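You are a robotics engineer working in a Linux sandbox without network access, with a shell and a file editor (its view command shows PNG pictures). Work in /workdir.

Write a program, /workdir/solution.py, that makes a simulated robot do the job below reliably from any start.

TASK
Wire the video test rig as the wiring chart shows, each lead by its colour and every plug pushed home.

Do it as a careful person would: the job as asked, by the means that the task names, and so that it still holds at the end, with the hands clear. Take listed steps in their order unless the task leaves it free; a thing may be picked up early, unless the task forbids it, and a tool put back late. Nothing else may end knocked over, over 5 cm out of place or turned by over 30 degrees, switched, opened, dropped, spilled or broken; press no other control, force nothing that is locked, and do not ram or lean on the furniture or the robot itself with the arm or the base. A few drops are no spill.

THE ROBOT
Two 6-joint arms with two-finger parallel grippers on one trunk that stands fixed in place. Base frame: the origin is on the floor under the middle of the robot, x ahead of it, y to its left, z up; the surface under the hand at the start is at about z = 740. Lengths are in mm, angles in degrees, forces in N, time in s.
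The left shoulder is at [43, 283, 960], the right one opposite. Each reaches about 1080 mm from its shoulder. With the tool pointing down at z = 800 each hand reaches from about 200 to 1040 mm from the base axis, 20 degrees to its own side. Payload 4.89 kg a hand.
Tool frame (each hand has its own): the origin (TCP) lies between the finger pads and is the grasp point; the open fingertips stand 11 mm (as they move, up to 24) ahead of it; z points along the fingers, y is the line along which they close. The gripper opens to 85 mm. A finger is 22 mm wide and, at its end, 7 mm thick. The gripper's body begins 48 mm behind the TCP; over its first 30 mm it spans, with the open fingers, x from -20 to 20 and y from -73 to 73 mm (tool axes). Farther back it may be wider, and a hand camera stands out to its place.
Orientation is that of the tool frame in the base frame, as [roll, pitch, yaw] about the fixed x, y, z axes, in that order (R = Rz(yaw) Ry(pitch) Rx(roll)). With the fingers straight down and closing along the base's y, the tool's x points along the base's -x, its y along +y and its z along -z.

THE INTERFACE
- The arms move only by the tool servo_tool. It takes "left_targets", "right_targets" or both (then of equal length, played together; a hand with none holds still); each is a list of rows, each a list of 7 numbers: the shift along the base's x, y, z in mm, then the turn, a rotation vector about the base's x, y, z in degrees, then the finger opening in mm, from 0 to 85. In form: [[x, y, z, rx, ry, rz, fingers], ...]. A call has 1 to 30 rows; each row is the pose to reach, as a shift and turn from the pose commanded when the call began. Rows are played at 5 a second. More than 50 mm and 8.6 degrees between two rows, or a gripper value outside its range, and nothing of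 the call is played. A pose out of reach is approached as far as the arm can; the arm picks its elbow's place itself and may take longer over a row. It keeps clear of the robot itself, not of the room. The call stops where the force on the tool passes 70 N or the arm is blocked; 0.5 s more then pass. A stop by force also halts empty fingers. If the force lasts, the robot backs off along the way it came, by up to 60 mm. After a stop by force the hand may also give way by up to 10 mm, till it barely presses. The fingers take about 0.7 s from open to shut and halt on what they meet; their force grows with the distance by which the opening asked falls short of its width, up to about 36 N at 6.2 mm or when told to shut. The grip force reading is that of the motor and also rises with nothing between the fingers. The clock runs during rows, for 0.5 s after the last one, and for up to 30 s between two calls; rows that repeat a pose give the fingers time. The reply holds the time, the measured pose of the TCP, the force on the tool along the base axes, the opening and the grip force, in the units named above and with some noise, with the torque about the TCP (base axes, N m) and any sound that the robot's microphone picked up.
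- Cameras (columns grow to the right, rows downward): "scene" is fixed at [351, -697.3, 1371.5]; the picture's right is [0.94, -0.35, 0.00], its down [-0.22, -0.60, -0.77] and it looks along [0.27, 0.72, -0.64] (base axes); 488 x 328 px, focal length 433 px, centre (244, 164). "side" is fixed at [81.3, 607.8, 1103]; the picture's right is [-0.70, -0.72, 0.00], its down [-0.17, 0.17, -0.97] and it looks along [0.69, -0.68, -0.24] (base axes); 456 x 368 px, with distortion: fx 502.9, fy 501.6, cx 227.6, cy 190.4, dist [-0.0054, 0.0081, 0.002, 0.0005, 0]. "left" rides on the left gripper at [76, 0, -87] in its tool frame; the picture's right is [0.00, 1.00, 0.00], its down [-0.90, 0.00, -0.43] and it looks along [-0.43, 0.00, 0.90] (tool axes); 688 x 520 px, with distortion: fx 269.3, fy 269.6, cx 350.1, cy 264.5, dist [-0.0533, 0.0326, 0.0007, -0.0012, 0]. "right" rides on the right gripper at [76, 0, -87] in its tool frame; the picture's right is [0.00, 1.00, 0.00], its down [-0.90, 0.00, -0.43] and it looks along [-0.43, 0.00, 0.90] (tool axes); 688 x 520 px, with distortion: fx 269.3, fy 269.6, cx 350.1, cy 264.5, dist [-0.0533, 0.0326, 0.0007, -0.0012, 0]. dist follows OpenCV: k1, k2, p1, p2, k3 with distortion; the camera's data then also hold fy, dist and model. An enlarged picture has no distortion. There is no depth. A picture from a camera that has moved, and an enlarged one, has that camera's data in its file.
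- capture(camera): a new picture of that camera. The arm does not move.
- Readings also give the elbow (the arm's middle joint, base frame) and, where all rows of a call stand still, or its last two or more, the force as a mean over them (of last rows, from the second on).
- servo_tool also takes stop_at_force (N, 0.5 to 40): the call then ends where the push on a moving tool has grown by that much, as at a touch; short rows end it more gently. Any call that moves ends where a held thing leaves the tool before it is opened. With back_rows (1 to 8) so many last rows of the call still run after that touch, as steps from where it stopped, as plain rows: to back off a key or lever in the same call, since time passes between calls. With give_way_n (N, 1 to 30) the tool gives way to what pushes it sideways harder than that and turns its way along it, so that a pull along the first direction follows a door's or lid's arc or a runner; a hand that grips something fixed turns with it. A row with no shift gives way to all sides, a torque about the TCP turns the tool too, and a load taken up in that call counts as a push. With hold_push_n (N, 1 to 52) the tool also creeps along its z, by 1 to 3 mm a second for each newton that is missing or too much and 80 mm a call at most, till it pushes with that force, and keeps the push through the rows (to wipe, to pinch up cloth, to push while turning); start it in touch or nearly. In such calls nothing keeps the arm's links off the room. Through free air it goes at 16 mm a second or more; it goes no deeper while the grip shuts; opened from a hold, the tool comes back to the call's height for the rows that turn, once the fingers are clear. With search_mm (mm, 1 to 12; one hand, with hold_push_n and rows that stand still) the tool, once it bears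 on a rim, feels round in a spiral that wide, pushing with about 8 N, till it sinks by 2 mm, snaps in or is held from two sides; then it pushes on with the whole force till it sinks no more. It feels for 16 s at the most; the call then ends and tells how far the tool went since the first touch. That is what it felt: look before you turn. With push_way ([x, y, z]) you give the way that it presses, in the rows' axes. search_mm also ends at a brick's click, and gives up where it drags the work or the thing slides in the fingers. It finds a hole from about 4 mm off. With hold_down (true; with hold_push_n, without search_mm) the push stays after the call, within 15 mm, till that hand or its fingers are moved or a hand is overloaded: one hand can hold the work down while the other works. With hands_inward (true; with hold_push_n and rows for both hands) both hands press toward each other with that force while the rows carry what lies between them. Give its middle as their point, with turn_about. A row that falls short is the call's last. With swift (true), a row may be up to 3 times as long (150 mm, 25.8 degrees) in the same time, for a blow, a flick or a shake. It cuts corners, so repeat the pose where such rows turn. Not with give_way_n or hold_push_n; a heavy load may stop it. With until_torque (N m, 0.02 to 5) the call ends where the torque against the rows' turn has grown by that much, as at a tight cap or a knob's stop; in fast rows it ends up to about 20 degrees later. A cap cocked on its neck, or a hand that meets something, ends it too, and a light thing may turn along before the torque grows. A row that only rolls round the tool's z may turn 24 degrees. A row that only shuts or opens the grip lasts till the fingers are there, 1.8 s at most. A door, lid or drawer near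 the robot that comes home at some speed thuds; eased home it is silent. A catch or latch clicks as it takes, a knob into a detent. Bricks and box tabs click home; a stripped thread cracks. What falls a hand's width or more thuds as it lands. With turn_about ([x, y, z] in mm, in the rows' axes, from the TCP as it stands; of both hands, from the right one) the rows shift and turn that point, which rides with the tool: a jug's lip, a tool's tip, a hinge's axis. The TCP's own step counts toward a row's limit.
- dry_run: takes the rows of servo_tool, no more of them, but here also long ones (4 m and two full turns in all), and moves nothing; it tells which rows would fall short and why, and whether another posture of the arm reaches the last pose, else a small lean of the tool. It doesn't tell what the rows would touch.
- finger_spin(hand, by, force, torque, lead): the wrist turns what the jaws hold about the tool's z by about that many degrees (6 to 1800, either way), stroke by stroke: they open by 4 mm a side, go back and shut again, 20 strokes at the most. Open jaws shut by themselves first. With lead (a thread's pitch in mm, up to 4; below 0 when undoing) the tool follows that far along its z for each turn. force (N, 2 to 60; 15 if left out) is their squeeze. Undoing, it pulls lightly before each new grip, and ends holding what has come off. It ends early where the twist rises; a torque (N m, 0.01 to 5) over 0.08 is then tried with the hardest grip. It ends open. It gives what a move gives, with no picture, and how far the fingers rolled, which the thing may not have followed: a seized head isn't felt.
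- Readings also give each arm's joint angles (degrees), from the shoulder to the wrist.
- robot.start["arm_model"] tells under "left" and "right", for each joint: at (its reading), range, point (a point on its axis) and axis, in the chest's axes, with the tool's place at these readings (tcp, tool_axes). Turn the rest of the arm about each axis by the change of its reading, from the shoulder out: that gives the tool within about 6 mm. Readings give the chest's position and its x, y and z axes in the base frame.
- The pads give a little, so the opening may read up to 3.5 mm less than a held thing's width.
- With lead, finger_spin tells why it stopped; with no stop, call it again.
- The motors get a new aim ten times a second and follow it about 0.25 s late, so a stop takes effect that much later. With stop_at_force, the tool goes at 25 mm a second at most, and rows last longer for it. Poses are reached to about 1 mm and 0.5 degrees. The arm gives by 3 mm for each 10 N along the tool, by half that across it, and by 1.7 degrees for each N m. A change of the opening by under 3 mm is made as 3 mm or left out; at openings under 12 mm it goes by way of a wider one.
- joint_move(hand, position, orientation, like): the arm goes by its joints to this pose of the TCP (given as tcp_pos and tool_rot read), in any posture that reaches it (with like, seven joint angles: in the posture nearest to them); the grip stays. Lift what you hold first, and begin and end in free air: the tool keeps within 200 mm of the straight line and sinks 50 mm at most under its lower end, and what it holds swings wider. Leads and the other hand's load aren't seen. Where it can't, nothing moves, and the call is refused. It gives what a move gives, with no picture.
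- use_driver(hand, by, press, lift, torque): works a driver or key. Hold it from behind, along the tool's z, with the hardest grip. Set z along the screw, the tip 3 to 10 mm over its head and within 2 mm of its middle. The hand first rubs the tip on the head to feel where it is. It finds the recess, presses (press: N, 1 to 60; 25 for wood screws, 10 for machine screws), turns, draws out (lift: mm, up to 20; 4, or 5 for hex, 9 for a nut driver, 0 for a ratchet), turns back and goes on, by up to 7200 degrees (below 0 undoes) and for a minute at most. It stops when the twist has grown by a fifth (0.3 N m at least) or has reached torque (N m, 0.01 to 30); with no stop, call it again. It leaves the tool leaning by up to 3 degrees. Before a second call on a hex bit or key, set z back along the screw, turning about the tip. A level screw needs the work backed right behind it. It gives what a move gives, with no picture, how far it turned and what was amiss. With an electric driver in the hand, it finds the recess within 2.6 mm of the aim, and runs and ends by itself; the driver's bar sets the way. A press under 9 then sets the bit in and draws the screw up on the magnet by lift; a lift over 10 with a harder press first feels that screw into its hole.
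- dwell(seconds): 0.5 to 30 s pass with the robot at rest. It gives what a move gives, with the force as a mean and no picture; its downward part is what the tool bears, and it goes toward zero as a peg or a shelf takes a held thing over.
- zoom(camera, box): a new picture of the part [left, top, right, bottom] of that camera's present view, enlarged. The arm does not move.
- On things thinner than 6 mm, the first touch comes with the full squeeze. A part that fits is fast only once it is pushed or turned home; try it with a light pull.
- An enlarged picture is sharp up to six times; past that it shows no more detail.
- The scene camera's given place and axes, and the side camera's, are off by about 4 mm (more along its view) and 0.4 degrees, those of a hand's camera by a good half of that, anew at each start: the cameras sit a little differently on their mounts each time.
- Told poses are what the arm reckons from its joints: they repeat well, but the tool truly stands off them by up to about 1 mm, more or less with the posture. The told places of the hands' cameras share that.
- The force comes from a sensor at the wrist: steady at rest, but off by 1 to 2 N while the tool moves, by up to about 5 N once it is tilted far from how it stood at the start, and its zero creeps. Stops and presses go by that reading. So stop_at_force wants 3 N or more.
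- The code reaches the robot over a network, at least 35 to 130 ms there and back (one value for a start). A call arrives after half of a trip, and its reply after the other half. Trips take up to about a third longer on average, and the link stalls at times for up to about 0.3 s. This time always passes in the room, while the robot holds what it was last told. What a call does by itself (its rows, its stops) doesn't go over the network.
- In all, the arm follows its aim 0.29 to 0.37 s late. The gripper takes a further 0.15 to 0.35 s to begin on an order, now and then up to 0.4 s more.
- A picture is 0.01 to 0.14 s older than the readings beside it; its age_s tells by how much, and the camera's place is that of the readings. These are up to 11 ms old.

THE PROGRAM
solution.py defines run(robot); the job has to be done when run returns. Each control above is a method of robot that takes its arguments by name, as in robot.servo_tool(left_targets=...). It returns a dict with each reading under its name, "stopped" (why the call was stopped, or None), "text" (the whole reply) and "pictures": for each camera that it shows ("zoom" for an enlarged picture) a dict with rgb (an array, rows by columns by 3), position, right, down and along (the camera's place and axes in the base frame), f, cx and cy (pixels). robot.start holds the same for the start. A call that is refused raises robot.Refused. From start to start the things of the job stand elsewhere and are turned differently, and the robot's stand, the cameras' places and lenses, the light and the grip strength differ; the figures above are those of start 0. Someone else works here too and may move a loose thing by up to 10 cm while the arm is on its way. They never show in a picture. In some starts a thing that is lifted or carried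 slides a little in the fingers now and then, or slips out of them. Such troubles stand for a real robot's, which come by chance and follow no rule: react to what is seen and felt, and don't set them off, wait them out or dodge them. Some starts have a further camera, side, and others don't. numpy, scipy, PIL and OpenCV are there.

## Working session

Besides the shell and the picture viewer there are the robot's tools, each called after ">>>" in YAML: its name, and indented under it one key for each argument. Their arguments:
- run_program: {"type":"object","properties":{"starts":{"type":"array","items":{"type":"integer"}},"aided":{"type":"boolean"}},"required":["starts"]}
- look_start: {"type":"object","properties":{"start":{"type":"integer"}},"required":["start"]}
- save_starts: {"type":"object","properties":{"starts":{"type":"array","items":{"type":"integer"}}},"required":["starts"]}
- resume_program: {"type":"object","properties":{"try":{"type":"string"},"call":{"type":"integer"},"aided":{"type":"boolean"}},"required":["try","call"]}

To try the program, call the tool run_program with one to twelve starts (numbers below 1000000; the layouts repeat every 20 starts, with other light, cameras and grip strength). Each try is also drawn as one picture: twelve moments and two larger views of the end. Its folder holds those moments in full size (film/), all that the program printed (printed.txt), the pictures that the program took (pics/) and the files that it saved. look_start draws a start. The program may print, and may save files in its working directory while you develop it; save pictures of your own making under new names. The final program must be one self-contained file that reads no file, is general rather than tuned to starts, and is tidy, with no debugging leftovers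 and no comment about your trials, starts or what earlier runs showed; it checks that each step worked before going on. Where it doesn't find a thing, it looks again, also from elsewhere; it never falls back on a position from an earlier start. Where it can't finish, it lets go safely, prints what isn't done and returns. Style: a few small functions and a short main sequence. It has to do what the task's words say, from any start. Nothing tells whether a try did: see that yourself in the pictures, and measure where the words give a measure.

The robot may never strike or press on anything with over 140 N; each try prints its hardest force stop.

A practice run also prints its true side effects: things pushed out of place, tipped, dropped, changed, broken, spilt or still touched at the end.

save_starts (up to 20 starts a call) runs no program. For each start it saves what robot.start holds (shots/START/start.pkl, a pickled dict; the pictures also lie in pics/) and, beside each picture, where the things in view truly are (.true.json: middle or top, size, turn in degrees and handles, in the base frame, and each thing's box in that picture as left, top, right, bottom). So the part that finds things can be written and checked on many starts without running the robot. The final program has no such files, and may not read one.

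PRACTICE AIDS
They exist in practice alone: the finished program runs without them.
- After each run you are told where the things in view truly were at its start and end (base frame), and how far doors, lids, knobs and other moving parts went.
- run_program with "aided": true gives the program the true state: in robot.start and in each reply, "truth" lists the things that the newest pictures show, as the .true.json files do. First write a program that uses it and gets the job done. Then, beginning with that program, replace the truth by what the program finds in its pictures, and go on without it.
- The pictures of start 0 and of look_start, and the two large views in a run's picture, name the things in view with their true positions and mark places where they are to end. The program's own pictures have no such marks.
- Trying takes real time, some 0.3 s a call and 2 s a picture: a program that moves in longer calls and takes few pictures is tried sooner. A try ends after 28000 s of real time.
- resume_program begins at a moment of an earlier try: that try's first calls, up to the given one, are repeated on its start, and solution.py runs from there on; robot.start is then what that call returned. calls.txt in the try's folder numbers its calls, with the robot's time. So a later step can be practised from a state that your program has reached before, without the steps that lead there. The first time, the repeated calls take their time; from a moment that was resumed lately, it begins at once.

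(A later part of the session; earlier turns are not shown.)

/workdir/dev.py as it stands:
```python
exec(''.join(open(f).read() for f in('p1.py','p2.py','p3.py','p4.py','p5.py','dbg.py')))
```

```bash
cd /workdir && cat hook.py mk.sh tr.sh t3.py; ls runs | tail -15
```

```text
# ---- debugging hooks (development only)
import pickle, time, sys, traceback
np.set_printoptions(precision=1,suppress=True,linewidth=200)
LOG=[]; CTX={}
def _now(): return CTX['arms'].reply['time'] if 'arms' in CTX else 0
TRACE=open('trace.txt','w') if __name__!='solution' else sys.stdout
def say(*a): print('%5.0f'%_now(),*a,file=TRACE,flush=True)
def _rel(p): return inv(CTX['rig'])@p if 'rig' in CTX else p
def _ang(p): y,l,q=Rotation.from_matrix(p[:3,:3]).as_euler('ZXY',degrees=True); return np.array([y,l,-q])
_init=Arms.__init__
def _i(self,robot): _init(self,robot); CTX['arms']=self
Arms.__init__=_i
_look=Arms.look
def _l(self,hand,point,width):
    zoom=self.robot.zoom; got={}
    class R:
        def zoom(_,**k): got.update(zoom(**k)); return got
    real=self.robot; self.robot=R()
    try: v=_look(self,hand,point,width)
    finally: self.robot=real
    v.n=len(LOG)
    LOG.append(dict(who=sys._getframe(1).f_code.co_name,hand=hand,tool=self.pose(hand),gap=self.reply[hand+'_finger_gap'],point=np.array(point),t=self.reply['time'],
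        jpg=cv2.imencode('.jpg',v.rgb,[1,95,cv2.IMWRITE_JPEG_SAMPLING_FACTOR,cv2.IMWRITE_JPEG_SAMPLING_FACTOR_444])[1],position=v.position.copy(),axes=v.axes,f=v.focal,c=v.centre,fits=[],truth=got.get('truth')))
    return v
Arms.look=_l
_servo=Arms.servo
def _s(self,**k):
    st=_servo(self,**k); r=self.reply; CTX['calls']=CTX.get('calls',0)+1
    f=sys._getframe(1); who=f.f_code.co_name
    while f.f_back and who in('_m','move','shift','grip','<genexpr>','<dictcomp>'): f=f.f_back; who=f.f_code.co_name
    hs=[h for h in HANDS if h+'_targets' in k]
    extra=[l[:200] for l in r['text'].split('\n') if not l.startswith(('left','right','chest','time')) and 'changed by as much' not in l and not l.startswith('stopped')]
    LOG.append(dict(who='servo',by=who,t=r['time'],tool={h:self.pose(h) for h in hs},F={h:r[h+'_ft_force'] for h in hs},stop=r['stopped'],extra=extra,gaps={h:r[h+'_finger_gap'] for h in hs},sf=k.get('stop_at_force')))
    big=max(norm(r[h+'_ft_force']) for h in hs)>7
    if extra or big or (st and who!='feel_mat') or k.get('hold_push_n') or (k.get('stop_at_force') and who not in('feel_mat','carry')):
        say('  ',who,*['%s %s F%s g%.1f'%(h[0],_rel(self.pose(h))[:3,3] if who not in('enter','press_home','rock') else 'tip %s'%apply(inv(CTX['ring'])@self.pose(h)@CTX['held'],(PIN,0,0)),np.array(r[h+'_ft_force']),r[h+'_finger_gap']) for h in hs],('STOP' if 'the force on the tool' in r['stopped'] and k.get('stop_at_force') else 'STOP! '+r['stopped'][:75]) if st else '',*extra)
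    return st
Arms.servo=_s
_move=Arms.move
def _m(self,goals,*a,**k):
    if 'drop' in FAULTS and any(self.holds(h) for h in goals):
        f=sys._getframe(1)
        while f.f_code.co_name.startswith('<'): f=f.f_back
        who=f.f_code.co_name; CTX['leg']=CTX.get('leg',0)+1 if CTX.get('last')==who else 0; CTX['last']=who
        p={('carry',0):0.3,('carry',1):0.25}.get((who,CTX['leg']),0.05 if who in('carry','insert','line_up') and 'late' in FAULTS else 0)
        if RNG.random()<p and CTX.get('drops',0)<4 and CTX.get('dropped')!=CTX.get('colour'):
            CTX['drops']=CTX.get('drops',0)+1; CTX['dropped']=CTX.get('colour')
            fr=RNG.uniform(0.5 if CTX['leg']==0 else 0.1,1); P=self.paths(goals,3)
            _move(self,{h:p[int(fr*(len(p)-1))] for h,p in P.items()},*a,**k)
            h=RNG.choice([h for h in goals if self.holds(h)]); say('   FAULT drop',h,who,CTX['leg'],'%.1f'%fr,_rel(self.pose(h))[:3,3]); self.grip(h,17); self.grip(h,0)
            return False
    else: CTX['last']=None
    ok=_move(self,goals,*a,**k)
    if ok and max(distance(self.pose(h),g) for h,g in goals.items())>5: say('   MOVE SHORT in',sys._getframe(1).f_code.co_name,{h:(self.pose(h)-g)[:3,3] for h,g in goals.items()})
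    return ok
Arms.move=_m
_fp=fit_loose
def fit_loose(views,colour,pose):
    p,c=_fp(views,colour,pose); d=inv(pose)@p
    for view in views: LOG[view.n]['fits'].append(('plug',colour,pose,p,c))
    say('   #%d,%d plug %s c%.2f a%s at %s'%(views[0].n,views[1].n,colour,c,_ang(_rel(p)),_rel(p)[:3,3])); return p,c
_in=inspect
def inspect(arms,rig,sockets):
    g=_in(arms,rig,sockets); say('inspect',g,[int(s.filled) for s in sockets]); print('snapped',sum(s.filled for s in sockets),'max gap %.1f'%max(g)); return g
_fh=fit_held
def fit_held(view,colour,pose):
    p,c=_fh(view,colour,pose); d=inv(pose)@p
    LOG[view.n]['fits'].append(('plug',colour,pose,p,c)); CTX['held']=inv(LOG[view.n]['tool'])@p
    say('   #%d held %s c%.2f d%s a%s'%(view.n,colour,c,d[:3,3],_ang(d))); return p,c
_fs=fit_socket
def fit_socket(view,pose,spread):
    p,c=_fs(view,pose,spread); d=inv(pose)@p; CTX['ring']=p
    LOG[view.n]['fits'].append(('ring',None,pose,p,c))
    say('   #%d ring c%.2f d%s at %s'%(view.n,c,d[:3,3],_rel(p)[:3,3])); return p,c
_sv=survey
def survey(arms):
    rig,sockets=_sv(arms); CTX['rig']=rig; CTX['sockets']=sockets
    say('rig',rig[:3,3],'%.1f'%yaw_of(rig),arms.mount,''.join(s.colour[0] for s in sockets)); say(np.array([_rel(s.pose)[:2,3] for s in sockets]).T)
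    LOG.append(dict(who='rig',rig=rig,sockets=[(s.pose.copy(),s.colour) for s in sockets],mount=dict(arms.mount))); return rig,sockets
_gr=plan_grasp
def plan_grasp(rig,plug,solid,cords):
    r=_gr(rig,plug,solid,cords)
    say('   plan',*['%s %s clear %.1f cords %.1f |'%((inv(plug)@t)[:2,3],_ang(inv(plug)@t@FINGERS_DOWN)[1:],clearance(t,solid),clearance(t,cords)) for t in r[:2]]); return r
def _trace(name):
    f=globals()[name]
    def g(*a,**k):
        say(name,*[x for x in a if isinstance(x,str)],*[x.colour for x in a if isinstance(x,Socket)],*[x for x in a if isinstance(x,(int,np.integer))])
        if name=='wire': CTX['colour']=a[-1]
        r=f(*a,**k)
        if name=='wire' and 'one' in FAULTS: raise Failure('one')
        if name in('pick','insert','carry') and (r is None or r is False): say('  ->',name,r)
        return r
    globals()[name]=g
for _n in('wire','take','pick','insert','carry','put_down'): _trace(_n)
_fa=find_again
def find_again(arms,rig,socket):
    p=socket.pose; _fa(arms,rig,socket); say('   again',socket.colour,(inv(p)@socket.pose)[:3,3] if p is not socket.pose else 'NOT FOUND')
_cl=choose_lean
def choose_lean(*a):
    l=_cl(*a)
    if l: say('   lean',l)
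    return l
FAULTS=set()
RNG=np.random.default_rng(1)
_lu=line_up
def line_up(arms,hand,held,socket,lean):
    held=_lu(arms,hand,held,socket,lean)
    if held is not None and 'aim' in FAULTS and RNG.random()<0.5:
        if RNG.random()<0.2:
            a=RNG.uniform(0,7); r=RNG.uniform(1.5,3.5); off=frame((0,r*np.cos(a),r*np.sin(a))); say('   FAULT aim',off[:3,3])
        else:
            p=RNG.choice([-1,1])*RNG.uniform(5,11); off=frame((PIN,0,0))@frame(pitch=p)@frame((-PIN,0,0)); say('   FAULT pitch %.0f'%p)
        held=held@off; CTX['held']=held
    return held
_run=run
def run(robot):
    if 'left' not in robot.start.get('pictures',{}):
        robot.start['pictures']={h:robot.capture(camera=h)['pictures'][h] for h in HANDS}
        robot.start.setdefault('arm_model',{h:{'point':[[60,420*s,0]]} for h,s in HANDS.items()})
    global RNG; RNG=np.random.default_rng(int(robot.start['pictures']['left']['rgb'].sum())%100000)
    try: _run(robot)
    except Exception: traceback.print_exc(file=sys.stdout)
    finally:
        say('END'); pickle.dump(LOG,open('log.pkl','wb'))
cd /workdir && cat p1.py p2.py p3.py p4.py p5.py hook.py | sed "s/^FAULTS=set()/FAULTS='$*'.split()/" > solution.py && python -c "import solution"
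# usage: sh tr.sh RUNDIRPREFIX from to
d=$(ls -d runs/$1* | tail -1); f=$d/trace.txt; [ -f $f ] || f=$d/printed.txt
awk -v a=$2 -v b=$3 '$1>=a && $1<=b' $f | sed 's/STOP stopped in row [0-9]* ([a-z]* hand): the force on the to*/STOP/' | cut -c1-${4:-170}
exec(open('dev.py').read())
import sys
ims=[];names=[]
for a in sys.argv[1].split():
    r,ii=a.split(':'); L=loadlog(r)
    for i in ii.split(','):
        if i[0]=='t': i=min((k for k,e in enumerate(L) if 'view' in e and e['who'] in('<listcomp>','look_both') and e['hand'][0]==i[1] and e['t']>=float(i[2:])))
        i=int(i); ims.append(overlay(L[i])); names.append('%s#%d'%(r[-2:],i))
montage(ims,int(sys.argv[2]),float(sys.argv[3]),names=names)
021_start59
022_start53
023_start55
024_start59
025_start59
026_start61
026_start62
026_start63
026_start64
026_start65
026_start66
026_start67
026_start68
026_start69
026_start70
```

```bash
cd /workdir && for s in 66 67 69; do echo == $s; grep -E "^ *[0-9]+ (wire|carry|take|put_down|pick)|FAULT|carry " runs/026_start$s/trace.txt | cut -c1-150 | grep -vE "pick " | head -50; done; ls runs/026_start67 runs/026_start67/film
```

```text
== 66
   33 wire blue
   33 take
   74 carry True
   76    FAULT drop right carry 0 0.5 [ -66.6 -163.2   56.1]
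   80 put_down
   94   -> carry False
  107 take
  148 carry True
  213 wire yellow
  213 take
  246 carry True
  314 wire green
  314 take
  352 carry True
  416 wire red
  416 take
  449 carry True
  511 wire orange
  511 take
  550 take
  612 put_down
  634 take
  678 put_down
  701 take
  744 put_down
  767 take
  810 put_down
  834 take
  868 carry True
  879    FAULT drop right carry 1 0.9 [-184.3 -180.1  196.5]
  881    carry r [-184.2 -180.1  196.5] F[ 0.2 -0.4 -0.3] g16.8  heard: thud
  883 put_down
  890   -> carry False
  902 take
  935 carry True
  989 take
 1013 wire purple
 1013 take
 1051 carry True
 1060    FAULT drop right carry 1 0.8 [-176.8 -175.6  183. ]
 1062    carry r [-176.7 -175.6  183. ] F[ 0.7  0.1 -0.3] g16.8  heard: thud
 1064 put_down
 1078   -> carry False
 1090 take
 1140 put_down
 1163 take
 1211 carry True
 1212    carry l [-81.1 291.6  31.8] F[ 0.4 -0.1  1.7] g12.7 r [-171.1 -114.5   29.9] F[ 0.7 -0.4  0.9] g13.9 STOP
 1212 put_down
 1231   -> carry False
== 67
   33 wire blue
   33 take
   73 carry True
  136 wire yellow
  136 take
  168 carry True
  170    carry l [-196.9  137.    61.1] F[-0.7 -0.9  0. ] g12.9 r [-192.8 -307.9   61.9] F[0.7 0.7 0.4] g12.9 STOP
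  170    FAULT drop right carry 0 0.9 [-192.8 -307.9   61.9]
  174 put_down
  188   -> carry False
  200 take
  238 carry True
  305 wire green
  305 take
  338 carry True
  401 wire red
  401 take
  433 carry True
  439    FAULT drop left carry 1 0.4 [-158.9  150.   135.7]
  441    carry l [-158.9  150.   135.7] F[-0.5 -0.2 -0.1] g16.8  heard: thud
  442 put_down
  456   -> carry False
  468 take
  512 carry True
  572 wire orange
  572 take
  606 carry True
  617    carry l [-195.3  137.3  207. ] F[-0.1 -1.1 -0.5] g13.2 r [-194.9 -309.6  206.3] F[ 0.6  1.4 -0.2] g12.9  heard: thud
  677 wire purple
  677 take
  712 carry True
  722    carry l [-194.9  270.4  206.7] F[ 0.1 -1.6 -0.7] g12.9 r [-194.6 -176.5  206. ] F[0.7 1.9 0.2] g12.9  heard: thud
  783 wire white
  783 take
  817 carry True
  831    carry l [-163.4  239.4  208.2] F[ 0.3 -2.7 -1. ] g13.2 r [-162.2   -7.3  205.6] F[ 1.3 -2.  -4.9] g13.2 STOP
  831 put_down
  850   -> carry False
  863 take
  902 carry True
  916    carry l [-162.6  241.5  208. ] F[ 0.2 -1.8 -1.1] g12.9 r [-160.1    1.7  200.7] F[ 1.7 -0.9 -4.1] g13.2 STOP
  916 put_down
  935   -> carry False
  949 take
  992 carry True
 1007    carry l [-159.3  248.   207.5] F[ 0.5 -3.4 -0.9] g12.9 r [-157.4   17.7  201.8] F[ 1.2 -1.8 -3.7] g13.2 STOP
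 1007 put_down
 1026   -> carry False
 1042 take
 1083 carry True
== 69
   31 wire blue
   31 take
   71 carry True
   82    FAULT drop right carry 1 1.0 [-190.5 -163.   202.4]
   84    carry r [-190.5 -163.   202.4] F[ 1.   1.  -0.2] g16.9  heard: thud
   86 put_down
  100   -> carry False
  113 take
  155 carry True
  181    carry l [-53.3  99.6 140.6] F[-0.9 -0.4  0. ] g13.3 r [ -54.  -110.3  141.6] F[-1.   0.7  0.7] g13.3  heard: thud
  221 wire yellow
  221 take
  253 carry True
  321 wire green
  321 take
  353 carry True
  419 wire red
  419 take
  451 carry True
  514 wire orange
  514 take
  550 carry True
  553    FAULT drop right carry 0 0.9 [ -69.2 -308.8   79.5]
  556 put_down
  570   -> carry False
  583 take
  626 carry True
  638    carry l [-194.6  145.3  205.3] F[0.4 0.  0.7] g13.0 r [-195.4 -293.   206. ] F[ 0.4  0.4 -1.3] g13.0  heard: thud
  698 wire purple
  698 take
  733 carry True
  743    carry l [-194.9  270.   205.8] F[0.2 0.  0.2] g13.0 r [-195.4 -176.9  205.3] F[ 0.4  0.6 -1.2] g13.0  heard: thud
  809 wire white
  809 take
  835 carry True
  886 take
  918 carry False
  932    FAULT drop left carry 1 0.9 [-135.4  158.9  197.6]
  934    carry l [-135.4  158.8  197.6] F[-0.2 -1.  -0.6] g17.3  heard: thud
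  936 put_down
  944   -> carry False
  948 take
  974 take
 1000 take
 1027 take
 1054 take
 1080 take
runs/026_start67:
calls.txt
film
film.png
log.pkl
pics
printed.txt
solution.py
trace.txt

runs/026_start67/film:
00_0s.png
01_42s.png
02_98s.png
03_144s.png
04_238s.png
05_342s.png
06_534s.png
07_749s.png
08_924s.png
09_1087s.png
10_1344s.png
11_1502s.png
```

```bash
cd /workdir && python t3.py "026_start67:tl573,tr573,tl678,tr678,tl784,tr784" 2 0.9 && echo ok
```

```text
ok
```

View /workdir/v/a.png

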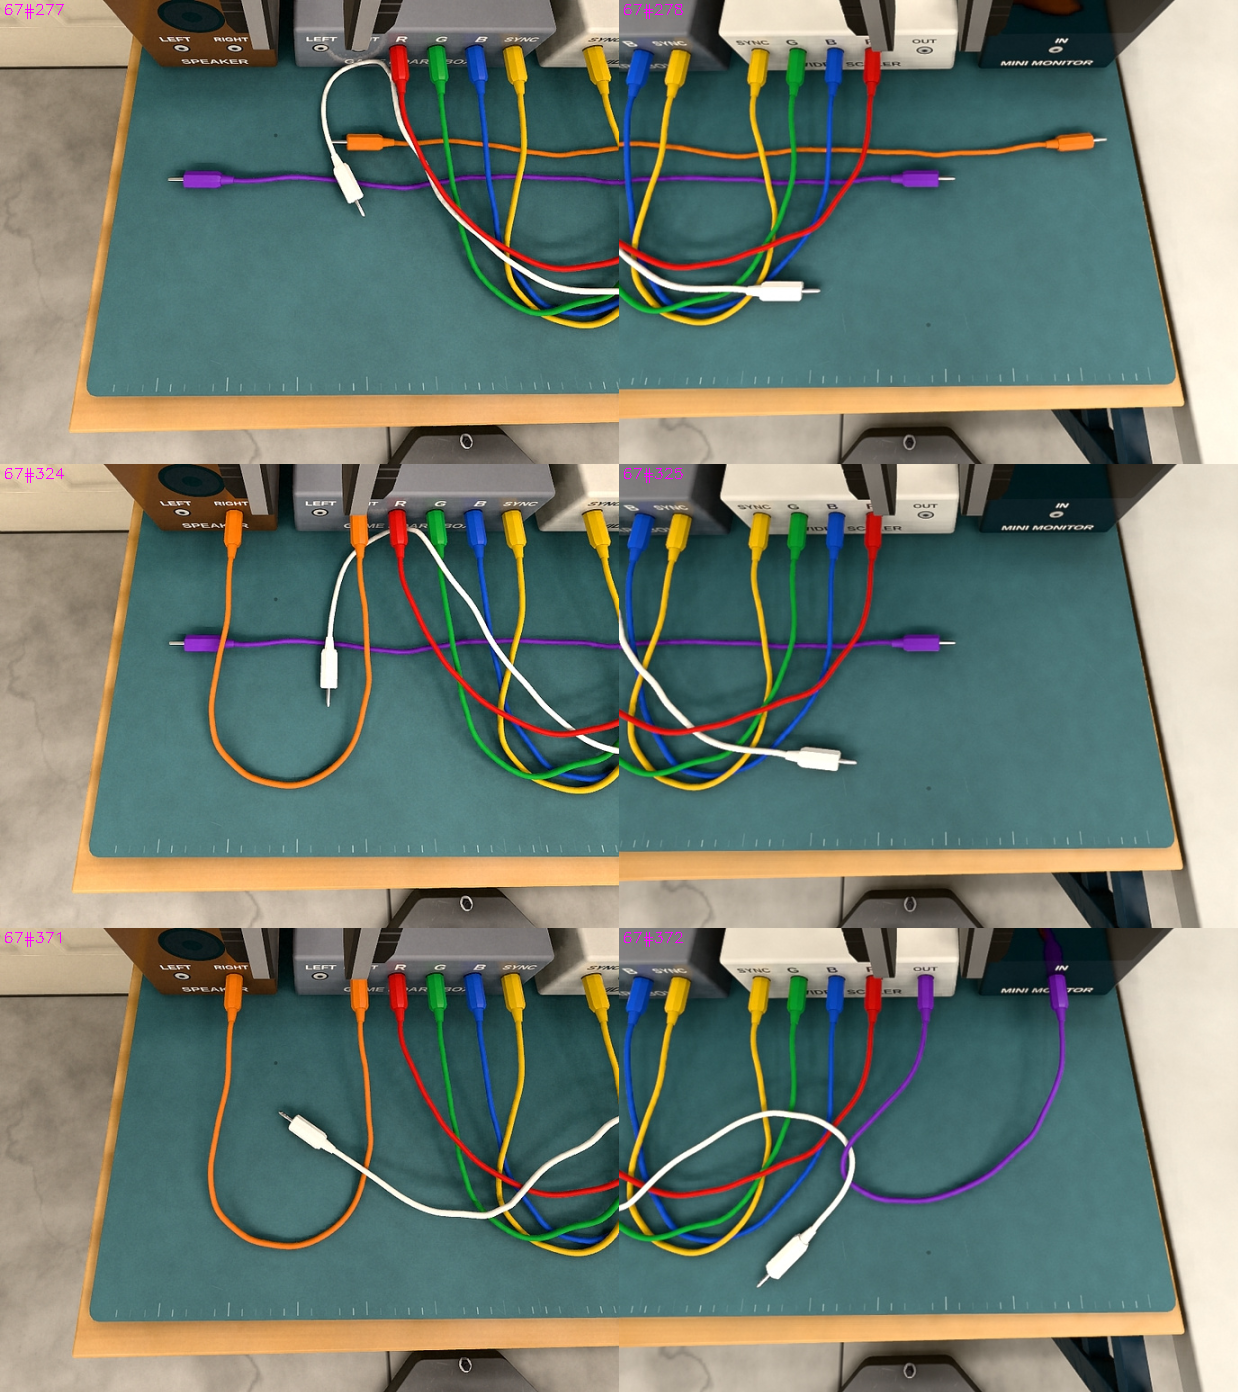

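```bash
cd /workdir && python t3.py "026_start67:tl402,tr402,tl469,tr469 026_start69:tl584,tr584,tl699,tr699" 2 0.75 && echo ok
```

```text
ok
```

View /workdir/v/a.png

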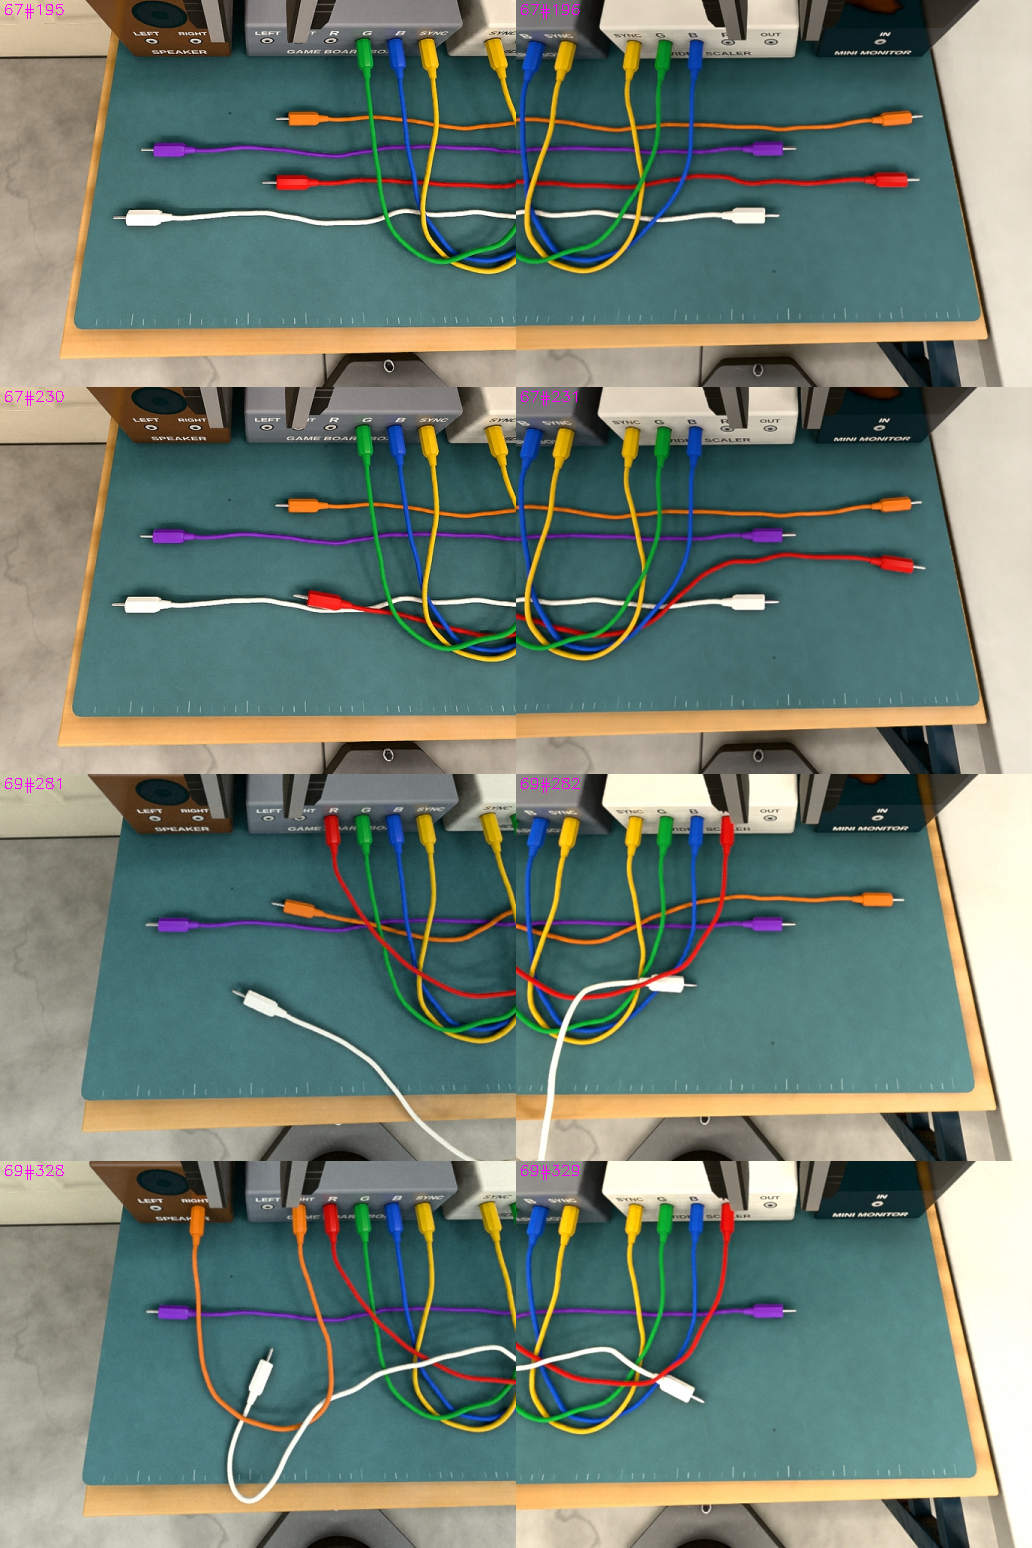

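```bash
cd /workdir && python t3.py "026_start69:tl222,tr222,tl322,tr322,tl420,tr420,tl515,tr515 026_start66:tl108,tr108,tl214,tr214,tl315,tr315,tl417,tr417" 4 0.55 && echo ok
```

```text
ok
```

View /workdir/v/a.png

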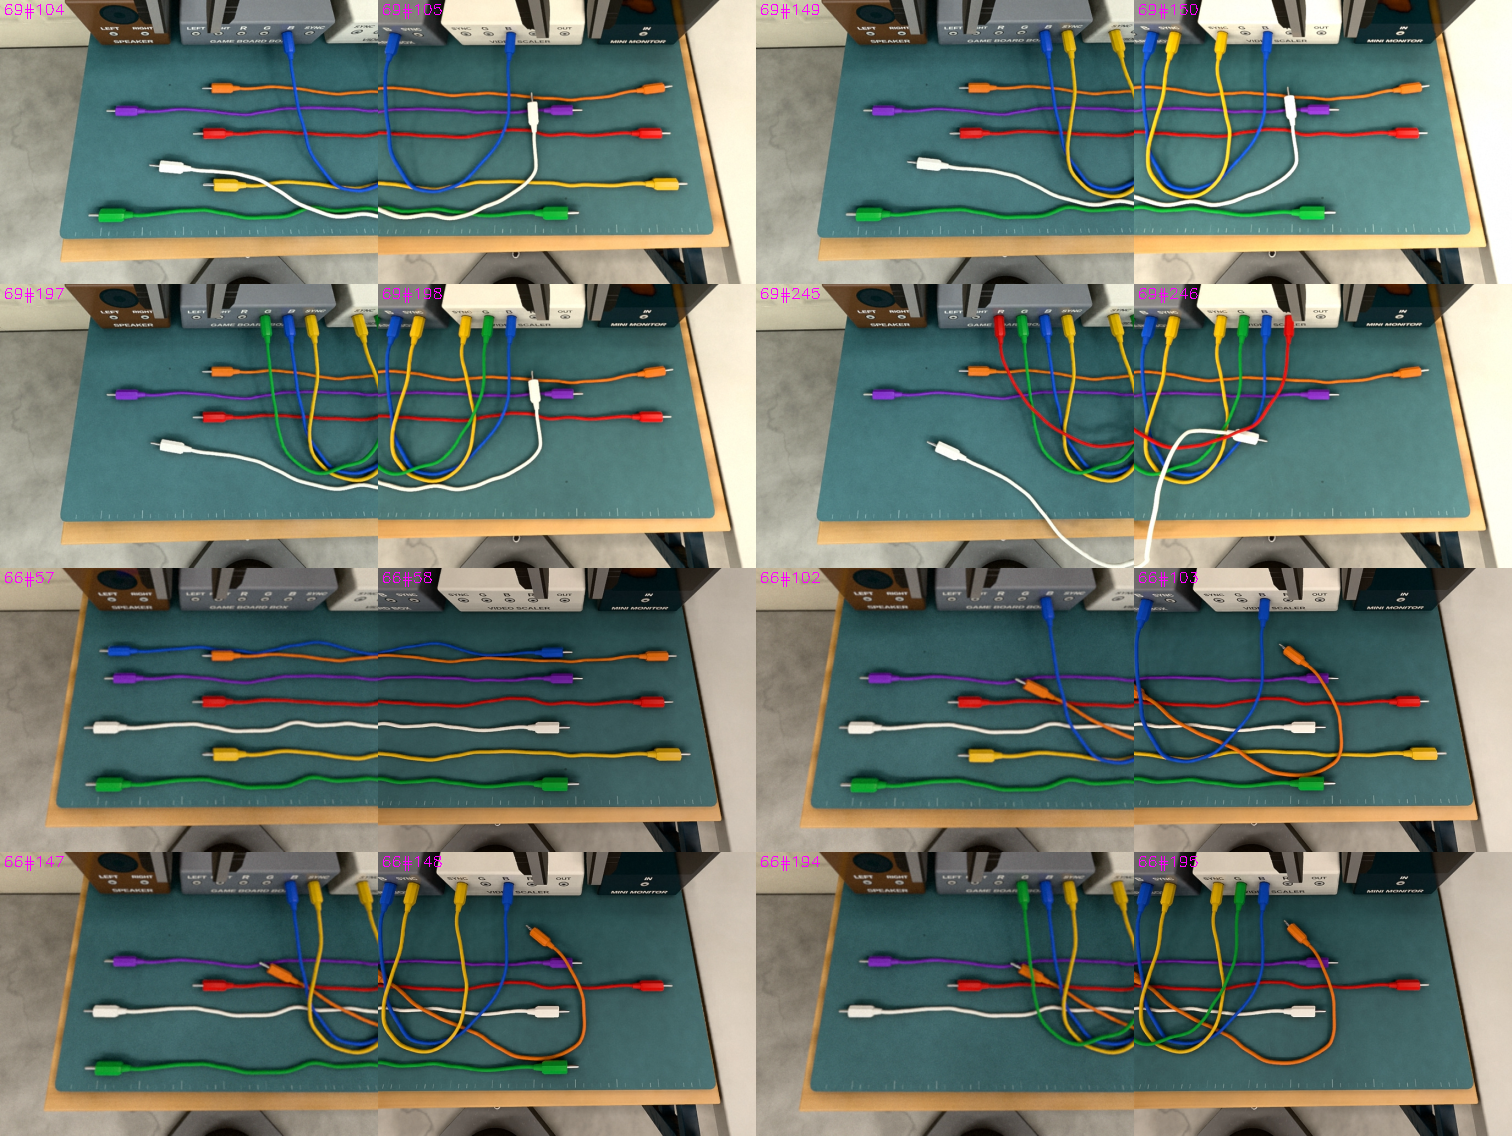

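```bash
cd /workdir && sh tr.sh 026_start66 107 185; echo; sh tr.sh 026_start67 468 545; echo; sh tr.sh 026_start69 113 190
```

```text
  107    again blue [0.1 0.  0. ]
  107 take
  121 pick blue left
  122    #60,62 plug blue c0.46 a[89.8 -0.  -0.1] at [-64.3 305.6   6.4]
  122    plan [-22.   1.] [-2. 14.] clear 2.5 cords 8.3 | [-22.1   1.4] [-3. 14.] clear 4.1 cords 8.2 |
  132    set_down l [-64.4 284.   26.8] F[1.2 0.  2.1] g21.6 STOP
  134 pick blue right
  136    #67,69 plug blue c0.55 a[-89.2  -0.   -0.4] at [ -66.1 -183.6    6.8]
  136    plan [-22.  -1.] [ 2. 14.] clear 4.9 cords -3.4 | [-22.1  -1.4] [ 3. 14.] clear 6.6 cords -3.2 |
  146    set_down r [ -67.7 -161.6   27.1] F[-0.7 -0.6  1.3] g22.1 STOP
  148 carry True
  173 insert right blue
  176    #80 held blue c0.41 d[1. 0. 0.] a[ 0.  -0.   0.6]
  176    #81 ring c0.57 d[-0.2 -0.3 -0.1] at [  -0.2 -109.3   42.2]
  184    enter r tip [ 9.1 -0.  -0.3] F[ 0.3 -0.5 -0.1] g12.7 STOP

  468    again red [1.5 0.  0. ]
  468 take
  481 pick red left
  482    #233,235 plug red c0.51 a[79.8 -0.  -3.3] at [-158.9  142.8    5.2]
  482    plan [-56.3  -0. ] [ 0. 25.] clear 80.8 cords 0.6 | [-21.9   0. ] [ 0. 14.] clear 79.4 cords -3.7 |
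  492    set_down l [-168.6   87.    26.8] F[-0.5 -0.1  0.7] g21.9 STOP
  497    set_down l [-163.4  121.7   26. ] F[ 0.3 -0.4  1.4] g21.9 STOP
  498 pick red right
  500    #242,244 plug red c0.49 a[-100.    -0.    -0.5] at [-131.6 -326.7    5.5]
  500    plan [-21.9   0. ] [ 0. 14.] clear 49.9 cords 99.0 | [-21.9   0. ] [ 0. 14.] clear 49.9 cords 99.0 |
  510    set_down r [-128.4 -305.6   25.7] F[0.5 1.  1.4] g21.6 STOP
  512 carry True
  534 insert right red
  537    #255 held red c0.48 d[ 4.9 -0.1 -1.4] a[-0.3  0.   0.8]
  537    #256 ring c0.57 d[ 0.1 -0.4 -0.4] at [   1.6 -143.4   41.9]
  545    enter r tip [ 9.8  0.3 -1.1] F[-1.2  1.8 -0.7] g12.9 STOP

  113    again blue [1. 0. 0.]
  113 take
  126 pick blue left
  128    #60,62 plug blue c0.48 a[66.2 -0.1 -2.2] at [-50.8 325.1   4.7]
  128    plan [-26.3  -0. ] [ 0. 25.] clear 5.7 cords 19.8 | [-23.3   4.2] [-3. 14.] clear 5.7 cords 20.0 |
  137    set_down l [-61.8 301.3  26.6] F[-1.4  0.3  0.7] g22.0 STOP
  140    set_down l [-63.8 305.4  26.8] F[-0.5  0.5  1.4] g22.0 STOP
  142 pick blue right
  143    #69,71 plug blue c0.50 a[-91.    0.    0.3] at [-172.6 -120.9    7.2]
  143    plan [-21.9   0. ] [ 0. 14.] clear 99.0 cords -3.7 | [-21.9   0. ] [ 0. 14.] clear 99.0 cords -3.7 |
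  153    set_down r [-172.5  -98.8   27.7] F[-0.1  1.5  1.6] g22.0 STOP
  155 carry True
  181    carry l [-53.3  99.6 140.6] F[-0.9 -0.4  0. ] g13.3 r [ -54.  -110.3  141.6] F[-1.   0.7  0.7] g13.3  heard: thud
  181 insert right blue
  184    #82 held blue c0.40 d[ 1.3 -0.2 -1.1] a[ 0.   0.  -1.4]
  184    #83 ring c0.58 d[-0.7  0.4 -0.5] at [   0.1 -110.1   41.8]
```

```bash
cd /workdir && python t3.py "026_start66:67,80 026_start67:233,255 026_start69:69,82" 2 0.7 && grep -n "cords -" runs/02[36]_start*/trace.txt runs/018_start*/trace.txt | awk -F'cords' '{print $1 "cords" $2 "cords" $3}' | cut -c1-190 | head -60
```

```text
runs/023_start55/trace.txt:9:  151    plan [-16.9   0. ] [ 0. 14.] clear 79.1 cords -2.0 | [-21.9   0. ] [ 0. 14.] clear 79.3 cords -3.0 |
runs/023_start55/trace.txt:14:  167    plan [3.3 0. ] [  0. -15.] clear 3.5 cords 0.0 | [-20.7  -8.9] [ 0. 14.] clear 4.6 cords -3.6 |
runs/026_start61/trace.txt:13:   55    plan [-17.   -8.2] [16.  0.] clear 3.5 cords 1.5 | [-22.3 -28.4] [ 3. 14.] clear 6.5 cords -3.0 |
runs/026_start61/trace.txt:31:  130    plan [-21.9   0. ] [ 0. 14.] clear 3.2 cords -2.0 | [-22.1  -1.4] [ 3. 14.] clear 7.9 cords -2.3 |
runs/026_start61/trace.txt:143:  619    plan [-12.  -0.] [ 0. -0.] clear 4.4 cords 12.0 | [-22.2  19.4] [-3. 14.] clear 5.3 cords -2.3 |
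runs/026_start61/trace.txt:165:  723    plan [-16.9   0. ] [ 0. 14.] clear 12.2 cords 3.0 | [-21.9   0. ] [ 0. 14.] clear 12.9 cords -0.3 |
runs/026_start61/trace.txt:182:  796    plan [-12.   0.] [ 0. -0.] clear 17.9 cords 3.0 | [-21.9   0. ] [ 0. 14.] clear 19.5 cords -8.1 |
runs/026_start62/trace.txt:13:   56    plan [-17.   -8.2] [16. -0.] clear 5.0 cords 1.5 | [-21.9 -25.4] [ 3. 14.] clear 4.3 cords -3.1 |
runs/026_start62/trace.txt:131:  569    plan [-12.   0.] [ 0. -0.] clear 5.2 cords 11.0 | [-22.2  19.4] [-3. 14.] clear 3.8 cords -2.3 |
runs/026_start62/trace.txt:153:  677    plan [-16.9  -0. ] [ 0. 14.] clear 11.7 cords 2.3 | [-21.9   0. ] [ 0. 14.] clear 12.3 cords -1.5 |
runs/026_start62/trace.txt:170:  751    plan [-11.9   0. ] [ 0. 14.] clear 15.7 cords 3.0 | [-21.9   0. ] [ 0. 14.] clear 17.0 cords -6.1 |
runs/026_start63/trace.txt:13:   57    plan [-17.   -8.2] [16. -0.] clear 2.9 cords 1.5 | [-22.3 -28.4] [ 3. 14.] clear 6.0 cords -3.0 |
runs/026_start63/trace.txt:127:  569    plan [-12.   0.] [ 0. -0.] clear 6.7 cords 12.0 | [-22.1  19.4] [-3. 14.] clear 5.9 cords -2.3 |
runs/026_start63/trace.txt:144:  644    plan [-27.   1.] [-2. 14.] clear 5.3 cords -0.2 | [-22.1   1.4] [-3. 14.] clear 5.9 cords -1.2 |
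runs/026_start63/trace.txt:167:  749    plan [-16.9   0. ] [ 0. 14.] clear 17.5 cords 3.0 | [-21.9  -0. ] [ 0. 14.] clear 18.1 cords -0.3 |
runs/026_start64/trace.txt:13:   56    plan [-17.   -8.2] [16.  0.] clear 4.5 cords 1.5 | [-21.9 -25.4] [ 3. 14.] clear 3.8 cords -3.1 |
runs/026_start64/trace.txt:32:  134    plan [-22.   -5.9] [12.  0.] clear 4.3 cords -0.5 | [-21.3 -19.4] [ 3. 14.] clear 4.7 cords -2.9 |
runs/026_start64/trace.txt:49:  210    plan [-26.3   0. ] [ 0. 25.] clear 3.6 cords -3.2 | [-23.   -4.3] [ 3. 14.] clear 5.8 cords -3.3 |
runs/026_start64/trace.txt:148:  642    plan [-12.   0.] [ 0. -0.] clear 5.3 cords 13.0 | [-22.4  19.4] [-3. 14.] clear 5.8 cords -2.3 |
runs/026_start64/trace.txt:165:  716    plan [-26.9   0. ] [ 0. 14.] clear 5.4 cords -2.0 | [-21.9   0. ] [ 0. 14.] clear 4.7 cords -2.5 |
runs/026_start65/trace.txt:13:   59    plan [-17.  -7.] [14.  0.] clear 4.4 cords 1.8 | [-21.8 -22.4] [ 3. 14.] clear 4.3 cords -3.0 |
runs/026_start65/trace.txt:133:  587    plan [-12.  -0.] [ 0. -0.] clear 4.1 cords 12.0 | [-22.2  22.4] [-3. 14.] clear 6.9 cords -3.4 |
runs/026_start65/trace.txt:155:  696    plan [-16.9   0. ] [ 0. 14.] clear 13.4 cords 3.0 | [-21.9   0. ] [ 0. 14.] clear 14.1 cords -1.3 |
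runs/026_start66/trace.txt:13:   59    plan [-17.   -8.2] [16. -0.] clear 5.0 cords 1.5 | [-22.  -25.4] [ 3. 14.] clear 4.3 cords -3.1 |
runs/026_start66/trace.txt:30:  136    plan [-22.  -1.] [ 2. 14.] clear 4.9 cords -3.4 | [-22.1  -1.4] [ 3. 14.] clear 6.6 cords -3.2 |
runs/026_start66/trace.txt:72:  336    plan [18.3  0. ] [  0. -15.] clear 99.0 cords 0.0 | [-21.9   0. ] [ 0. 14.] clear 99.0 cords -3.7 |
runs/026_start66/trace.txt:112:  518    plan [-56.3  -0. ] [ 0. 25.] clear 54.3 cords -1.9 | [-21.9  -0. ] [ 0. 14.] clear 37.4 cords -10.5 |
runs/026_start66/trace.txt:127:  563    plan [-56.3   0. ] [ 0. 25.] clear 54.4 cords -1.9 | [-21.9   0. ] [ 0. 14.] clear 37.5 cords -10.5 |
runs/026_start66/trace.txt:232: 1118    plan [-21.9   0. ] [ 0. 14.] clear 72.4 cords -3.7 | [-21.9   0. ] [ 0. 14.] clear 72.4 cords -3.7 |
runs/026_start66/trace.txt:247: 1192    plan [-26.3  -0. ] [ 0. 14.] clear 80.1 cords 1.8 | [-21.3   0. ] [ 0. 14.] clear 79.4 cords -0.1 |
runs/026_start66/trace.txt:265: 1272    plan [-24.8   0. ] [ 0. 25.] clear 71.1 cords 1.1 | [-21.3   0. ] [ 0. 14.] clear 78.6 cords -1.4 |
runs/026_start66/trace.txt:304: 1488    plan [-54.4  -0. ] [ 0. 25.] clear 74.8 cords -4.5 | [-21.3  -0. ] [ 0. 14.] clear 85.3 cords -10.8 |
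runs/026_start66/trace.txt:315: 1550    plan [-56.3   0. ] [ 0. 25.] clear 99.0 cords 0.5 | [-21.9   0. ] [ 0. 14.] clear 96.5 cords -9.5 |
runs/026_start66/trace.txt:333: 1648    plan [-56.3  -0. ] [ 0. 25.] clear 99.0 cords 1.7 | [-21.9  -0. ] [ 0. 14.] clear 97.4 cords -6.5 |
runs/026_start66/trace.txt:360: 1718    plan [-36.9   0. ] [ 0. 14.] clear 99.0 cords 2.1 | [-21.9   0. ] [ 0. 14.] clear 99.0 cords -4.5 |
runs/026_start66/trace.txt:399: 1809    plan [-36.9   0. ] [ 0. 14.] clear 99.0 cords 4.0 | [-21.9  -0. ] [ 0. 14.] clear 99.0 cords -3.3 |
runs/026_start66/trace.txt:440: 1903    plan [-31.9   0. ] [ 0. 14.] clear 99.0 cords 3.1 | [-21.9   0. ] [ 0. 14.] clear 99.0 cords -1.3 |
runs/026_start66/trace.txt:491: 2014    plan [-26.8   0. ] [ 0. 14.] clear 73.3 cords 2.1 | [-21.3   0. ] [ 0. 14.] clear 68.5 cords -0.7 |
runs/026_start66/trace.txt:532: 2088    plan [-26.3   0. ] [ 0. 14.] clear 74.8 cords 2.4 | [-21.3   0. ] [ 0. 14.] clear 69.9 cords -2.3 |
runs/026_start67/trace.txt:13:   58    plan [-17.   -8.2] [16. -0.] clear 2.8 cords 1.5 | [-22.3 -28.4] [ 3. 14.] clear 5.9 cords -3.0 |
runs/026_start67/trace.txt:109:  482    plan [-56.3  -0. ] [ 0. 25.] clear 80.8 cords 0.6 | [-21.9   0. ] [ 0. 14.] clear 79.4 cords -3.7 |
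runs/026_start67/trace.txt:131:  578    plan [-12.   0.] [ 0. -0.] clear 6.9 cords 3.0 | [-22.2  16.4] [-3. 14.] clear 4.0 cords -0.3 |
runs/026_start67/trace.txt:155:  685    plan [-17.   0.] [ 0. -0.] clear 17.8 cords 3.0 | [-21.9   0. ] [ 0. 14.] clear 16.5 cords -3.2 |
runs/026_start67/trace.txt:216:  978    plan [-16.3  -0. ] [ 0. 14.] clear 68.3 cords 2.1 | [-21.3  -0. ] [ 0. 14.] clear 69.5 cords -0.2 |
runs/026_start67/trace.txt:269: 1254    plan [-31.3   0. ] [ 0. 14.] clear 99.0 cords 2.5 | [-21.3   0. ] [ 0. 14.] clear 99.0 cords -6.3 |
runs/026_start67/trace.txt:286: 1334    plan [-31.3  -0. ] [ 0. 14.] clear 99.0 cords 4.7 | [-21.3  -0. ] [ 0. 14.] clear 99.0 cords -5.0 |
runs/026_start67/trace.txt:304: 1429    plan [-31.3  -0. ] [ 0. 14.] clear 80.4 cords 1.3 | [-21.3  -0. ] [ 0. 14.] clear 80.4 cords -4.7 |
runs/026_start68/trace.txt:13:   58    plan [-17.   -8.2] [16. -0.] clear 3.6 cords 1.5 | [-22.2 -28.4] [ 3. 14.] clear 6.4 cords -2.9 |
runs/026_start68/trace.txt:127:  579    plan [-17.   0.] [ 0. -0.] clear 4.0 cords 12.0 | [-22.1  19.4] [-3. 14.] clear 4.8 cords -2.3 |
runs/026_start68/trace.txt:150:  685    plan [-16.9  -0. ] [ 0. 14.] clear 12.4 cords 3.0 | [-21.9  -0. ] [ 0. 14.] clear 13.1 cords -0.5 |
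runs/026_start69/trace.txt:13:   56    plan [-17.   -8.2] [16. -0.] clear 2.1 cords 1.5 | [-22.3 -28.4] [ 3. 14.] clear 5.1 cords -2.9 |
runs/026_start69/trace.txt:32:  143    plan [-21.9   0. ] [ 0. 14.] clear 99.0 cords -3.7 | [-21.9   0. ] [ 0. 14.] clear 99.0 cords -3.7 |
runs/026_start69/trace.txt:50:  229    plan [-21.9   0. ] [ 0. 14.] clear 99.0 cords -3.7 | [-21.9   0. ] [ 0. 14.] clear 99.0 cords -3.7 |
runs/026_start69/trace.txt:117:  521    plan [-17.   0.] [ 0. -0.] clear 3.1 cords 13.0 | [-22.3  19.4] [-3. 14.] clear 5.1 cords -2.3 |
runs/026_start69/trace.txt:134:  598    plan [ 3.4 -0. ] [ 0. 14.] clear 15.1 cords 0.0 | [-21.3   0. ] [ 0. 14.] clear 8.2 cords -3.0 |
runs/026_start69/trace.txt:182:  819    plan [-54.4   0. ] [ 0. 25.] clear 72.1 cords -3.9 | [-21.3   0. ] [ 0. 14.] clear 62.0 cords -10.9 |
runs/026_start69/trace.txt:195:  902    plan [17.9  0. ] [  0. -15.] clear 98.1 cords 2.6 | [-21.3   0. ] [ 0. 14.] clear 76.4 cords -10.6 |
runs/026_start70/trace.txt:17:   62    plan [-17.   -8.2] [16.  0.] clear 4.3 cords 1.5 | [-21.7 -28.4] [ 3. 14.] clear 6.5 cords -3.0 |
runs/026_start70/trace.txt:33:  142    plan [-31.7   0. ] [  0. -15.] clear 5.8 cords 2.1 | [-15.6  -9. ] [ 3. 10.] clear 4.1 cords -3.6 |
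runs/026_start70/trace.txt:151:  667    plan [-12.   0.] [ 0. -0.] clear 3.8 cords 10.0 | [-22.4  16.4] [-3. 14.] clear 4.5 cords -1.3 |
```

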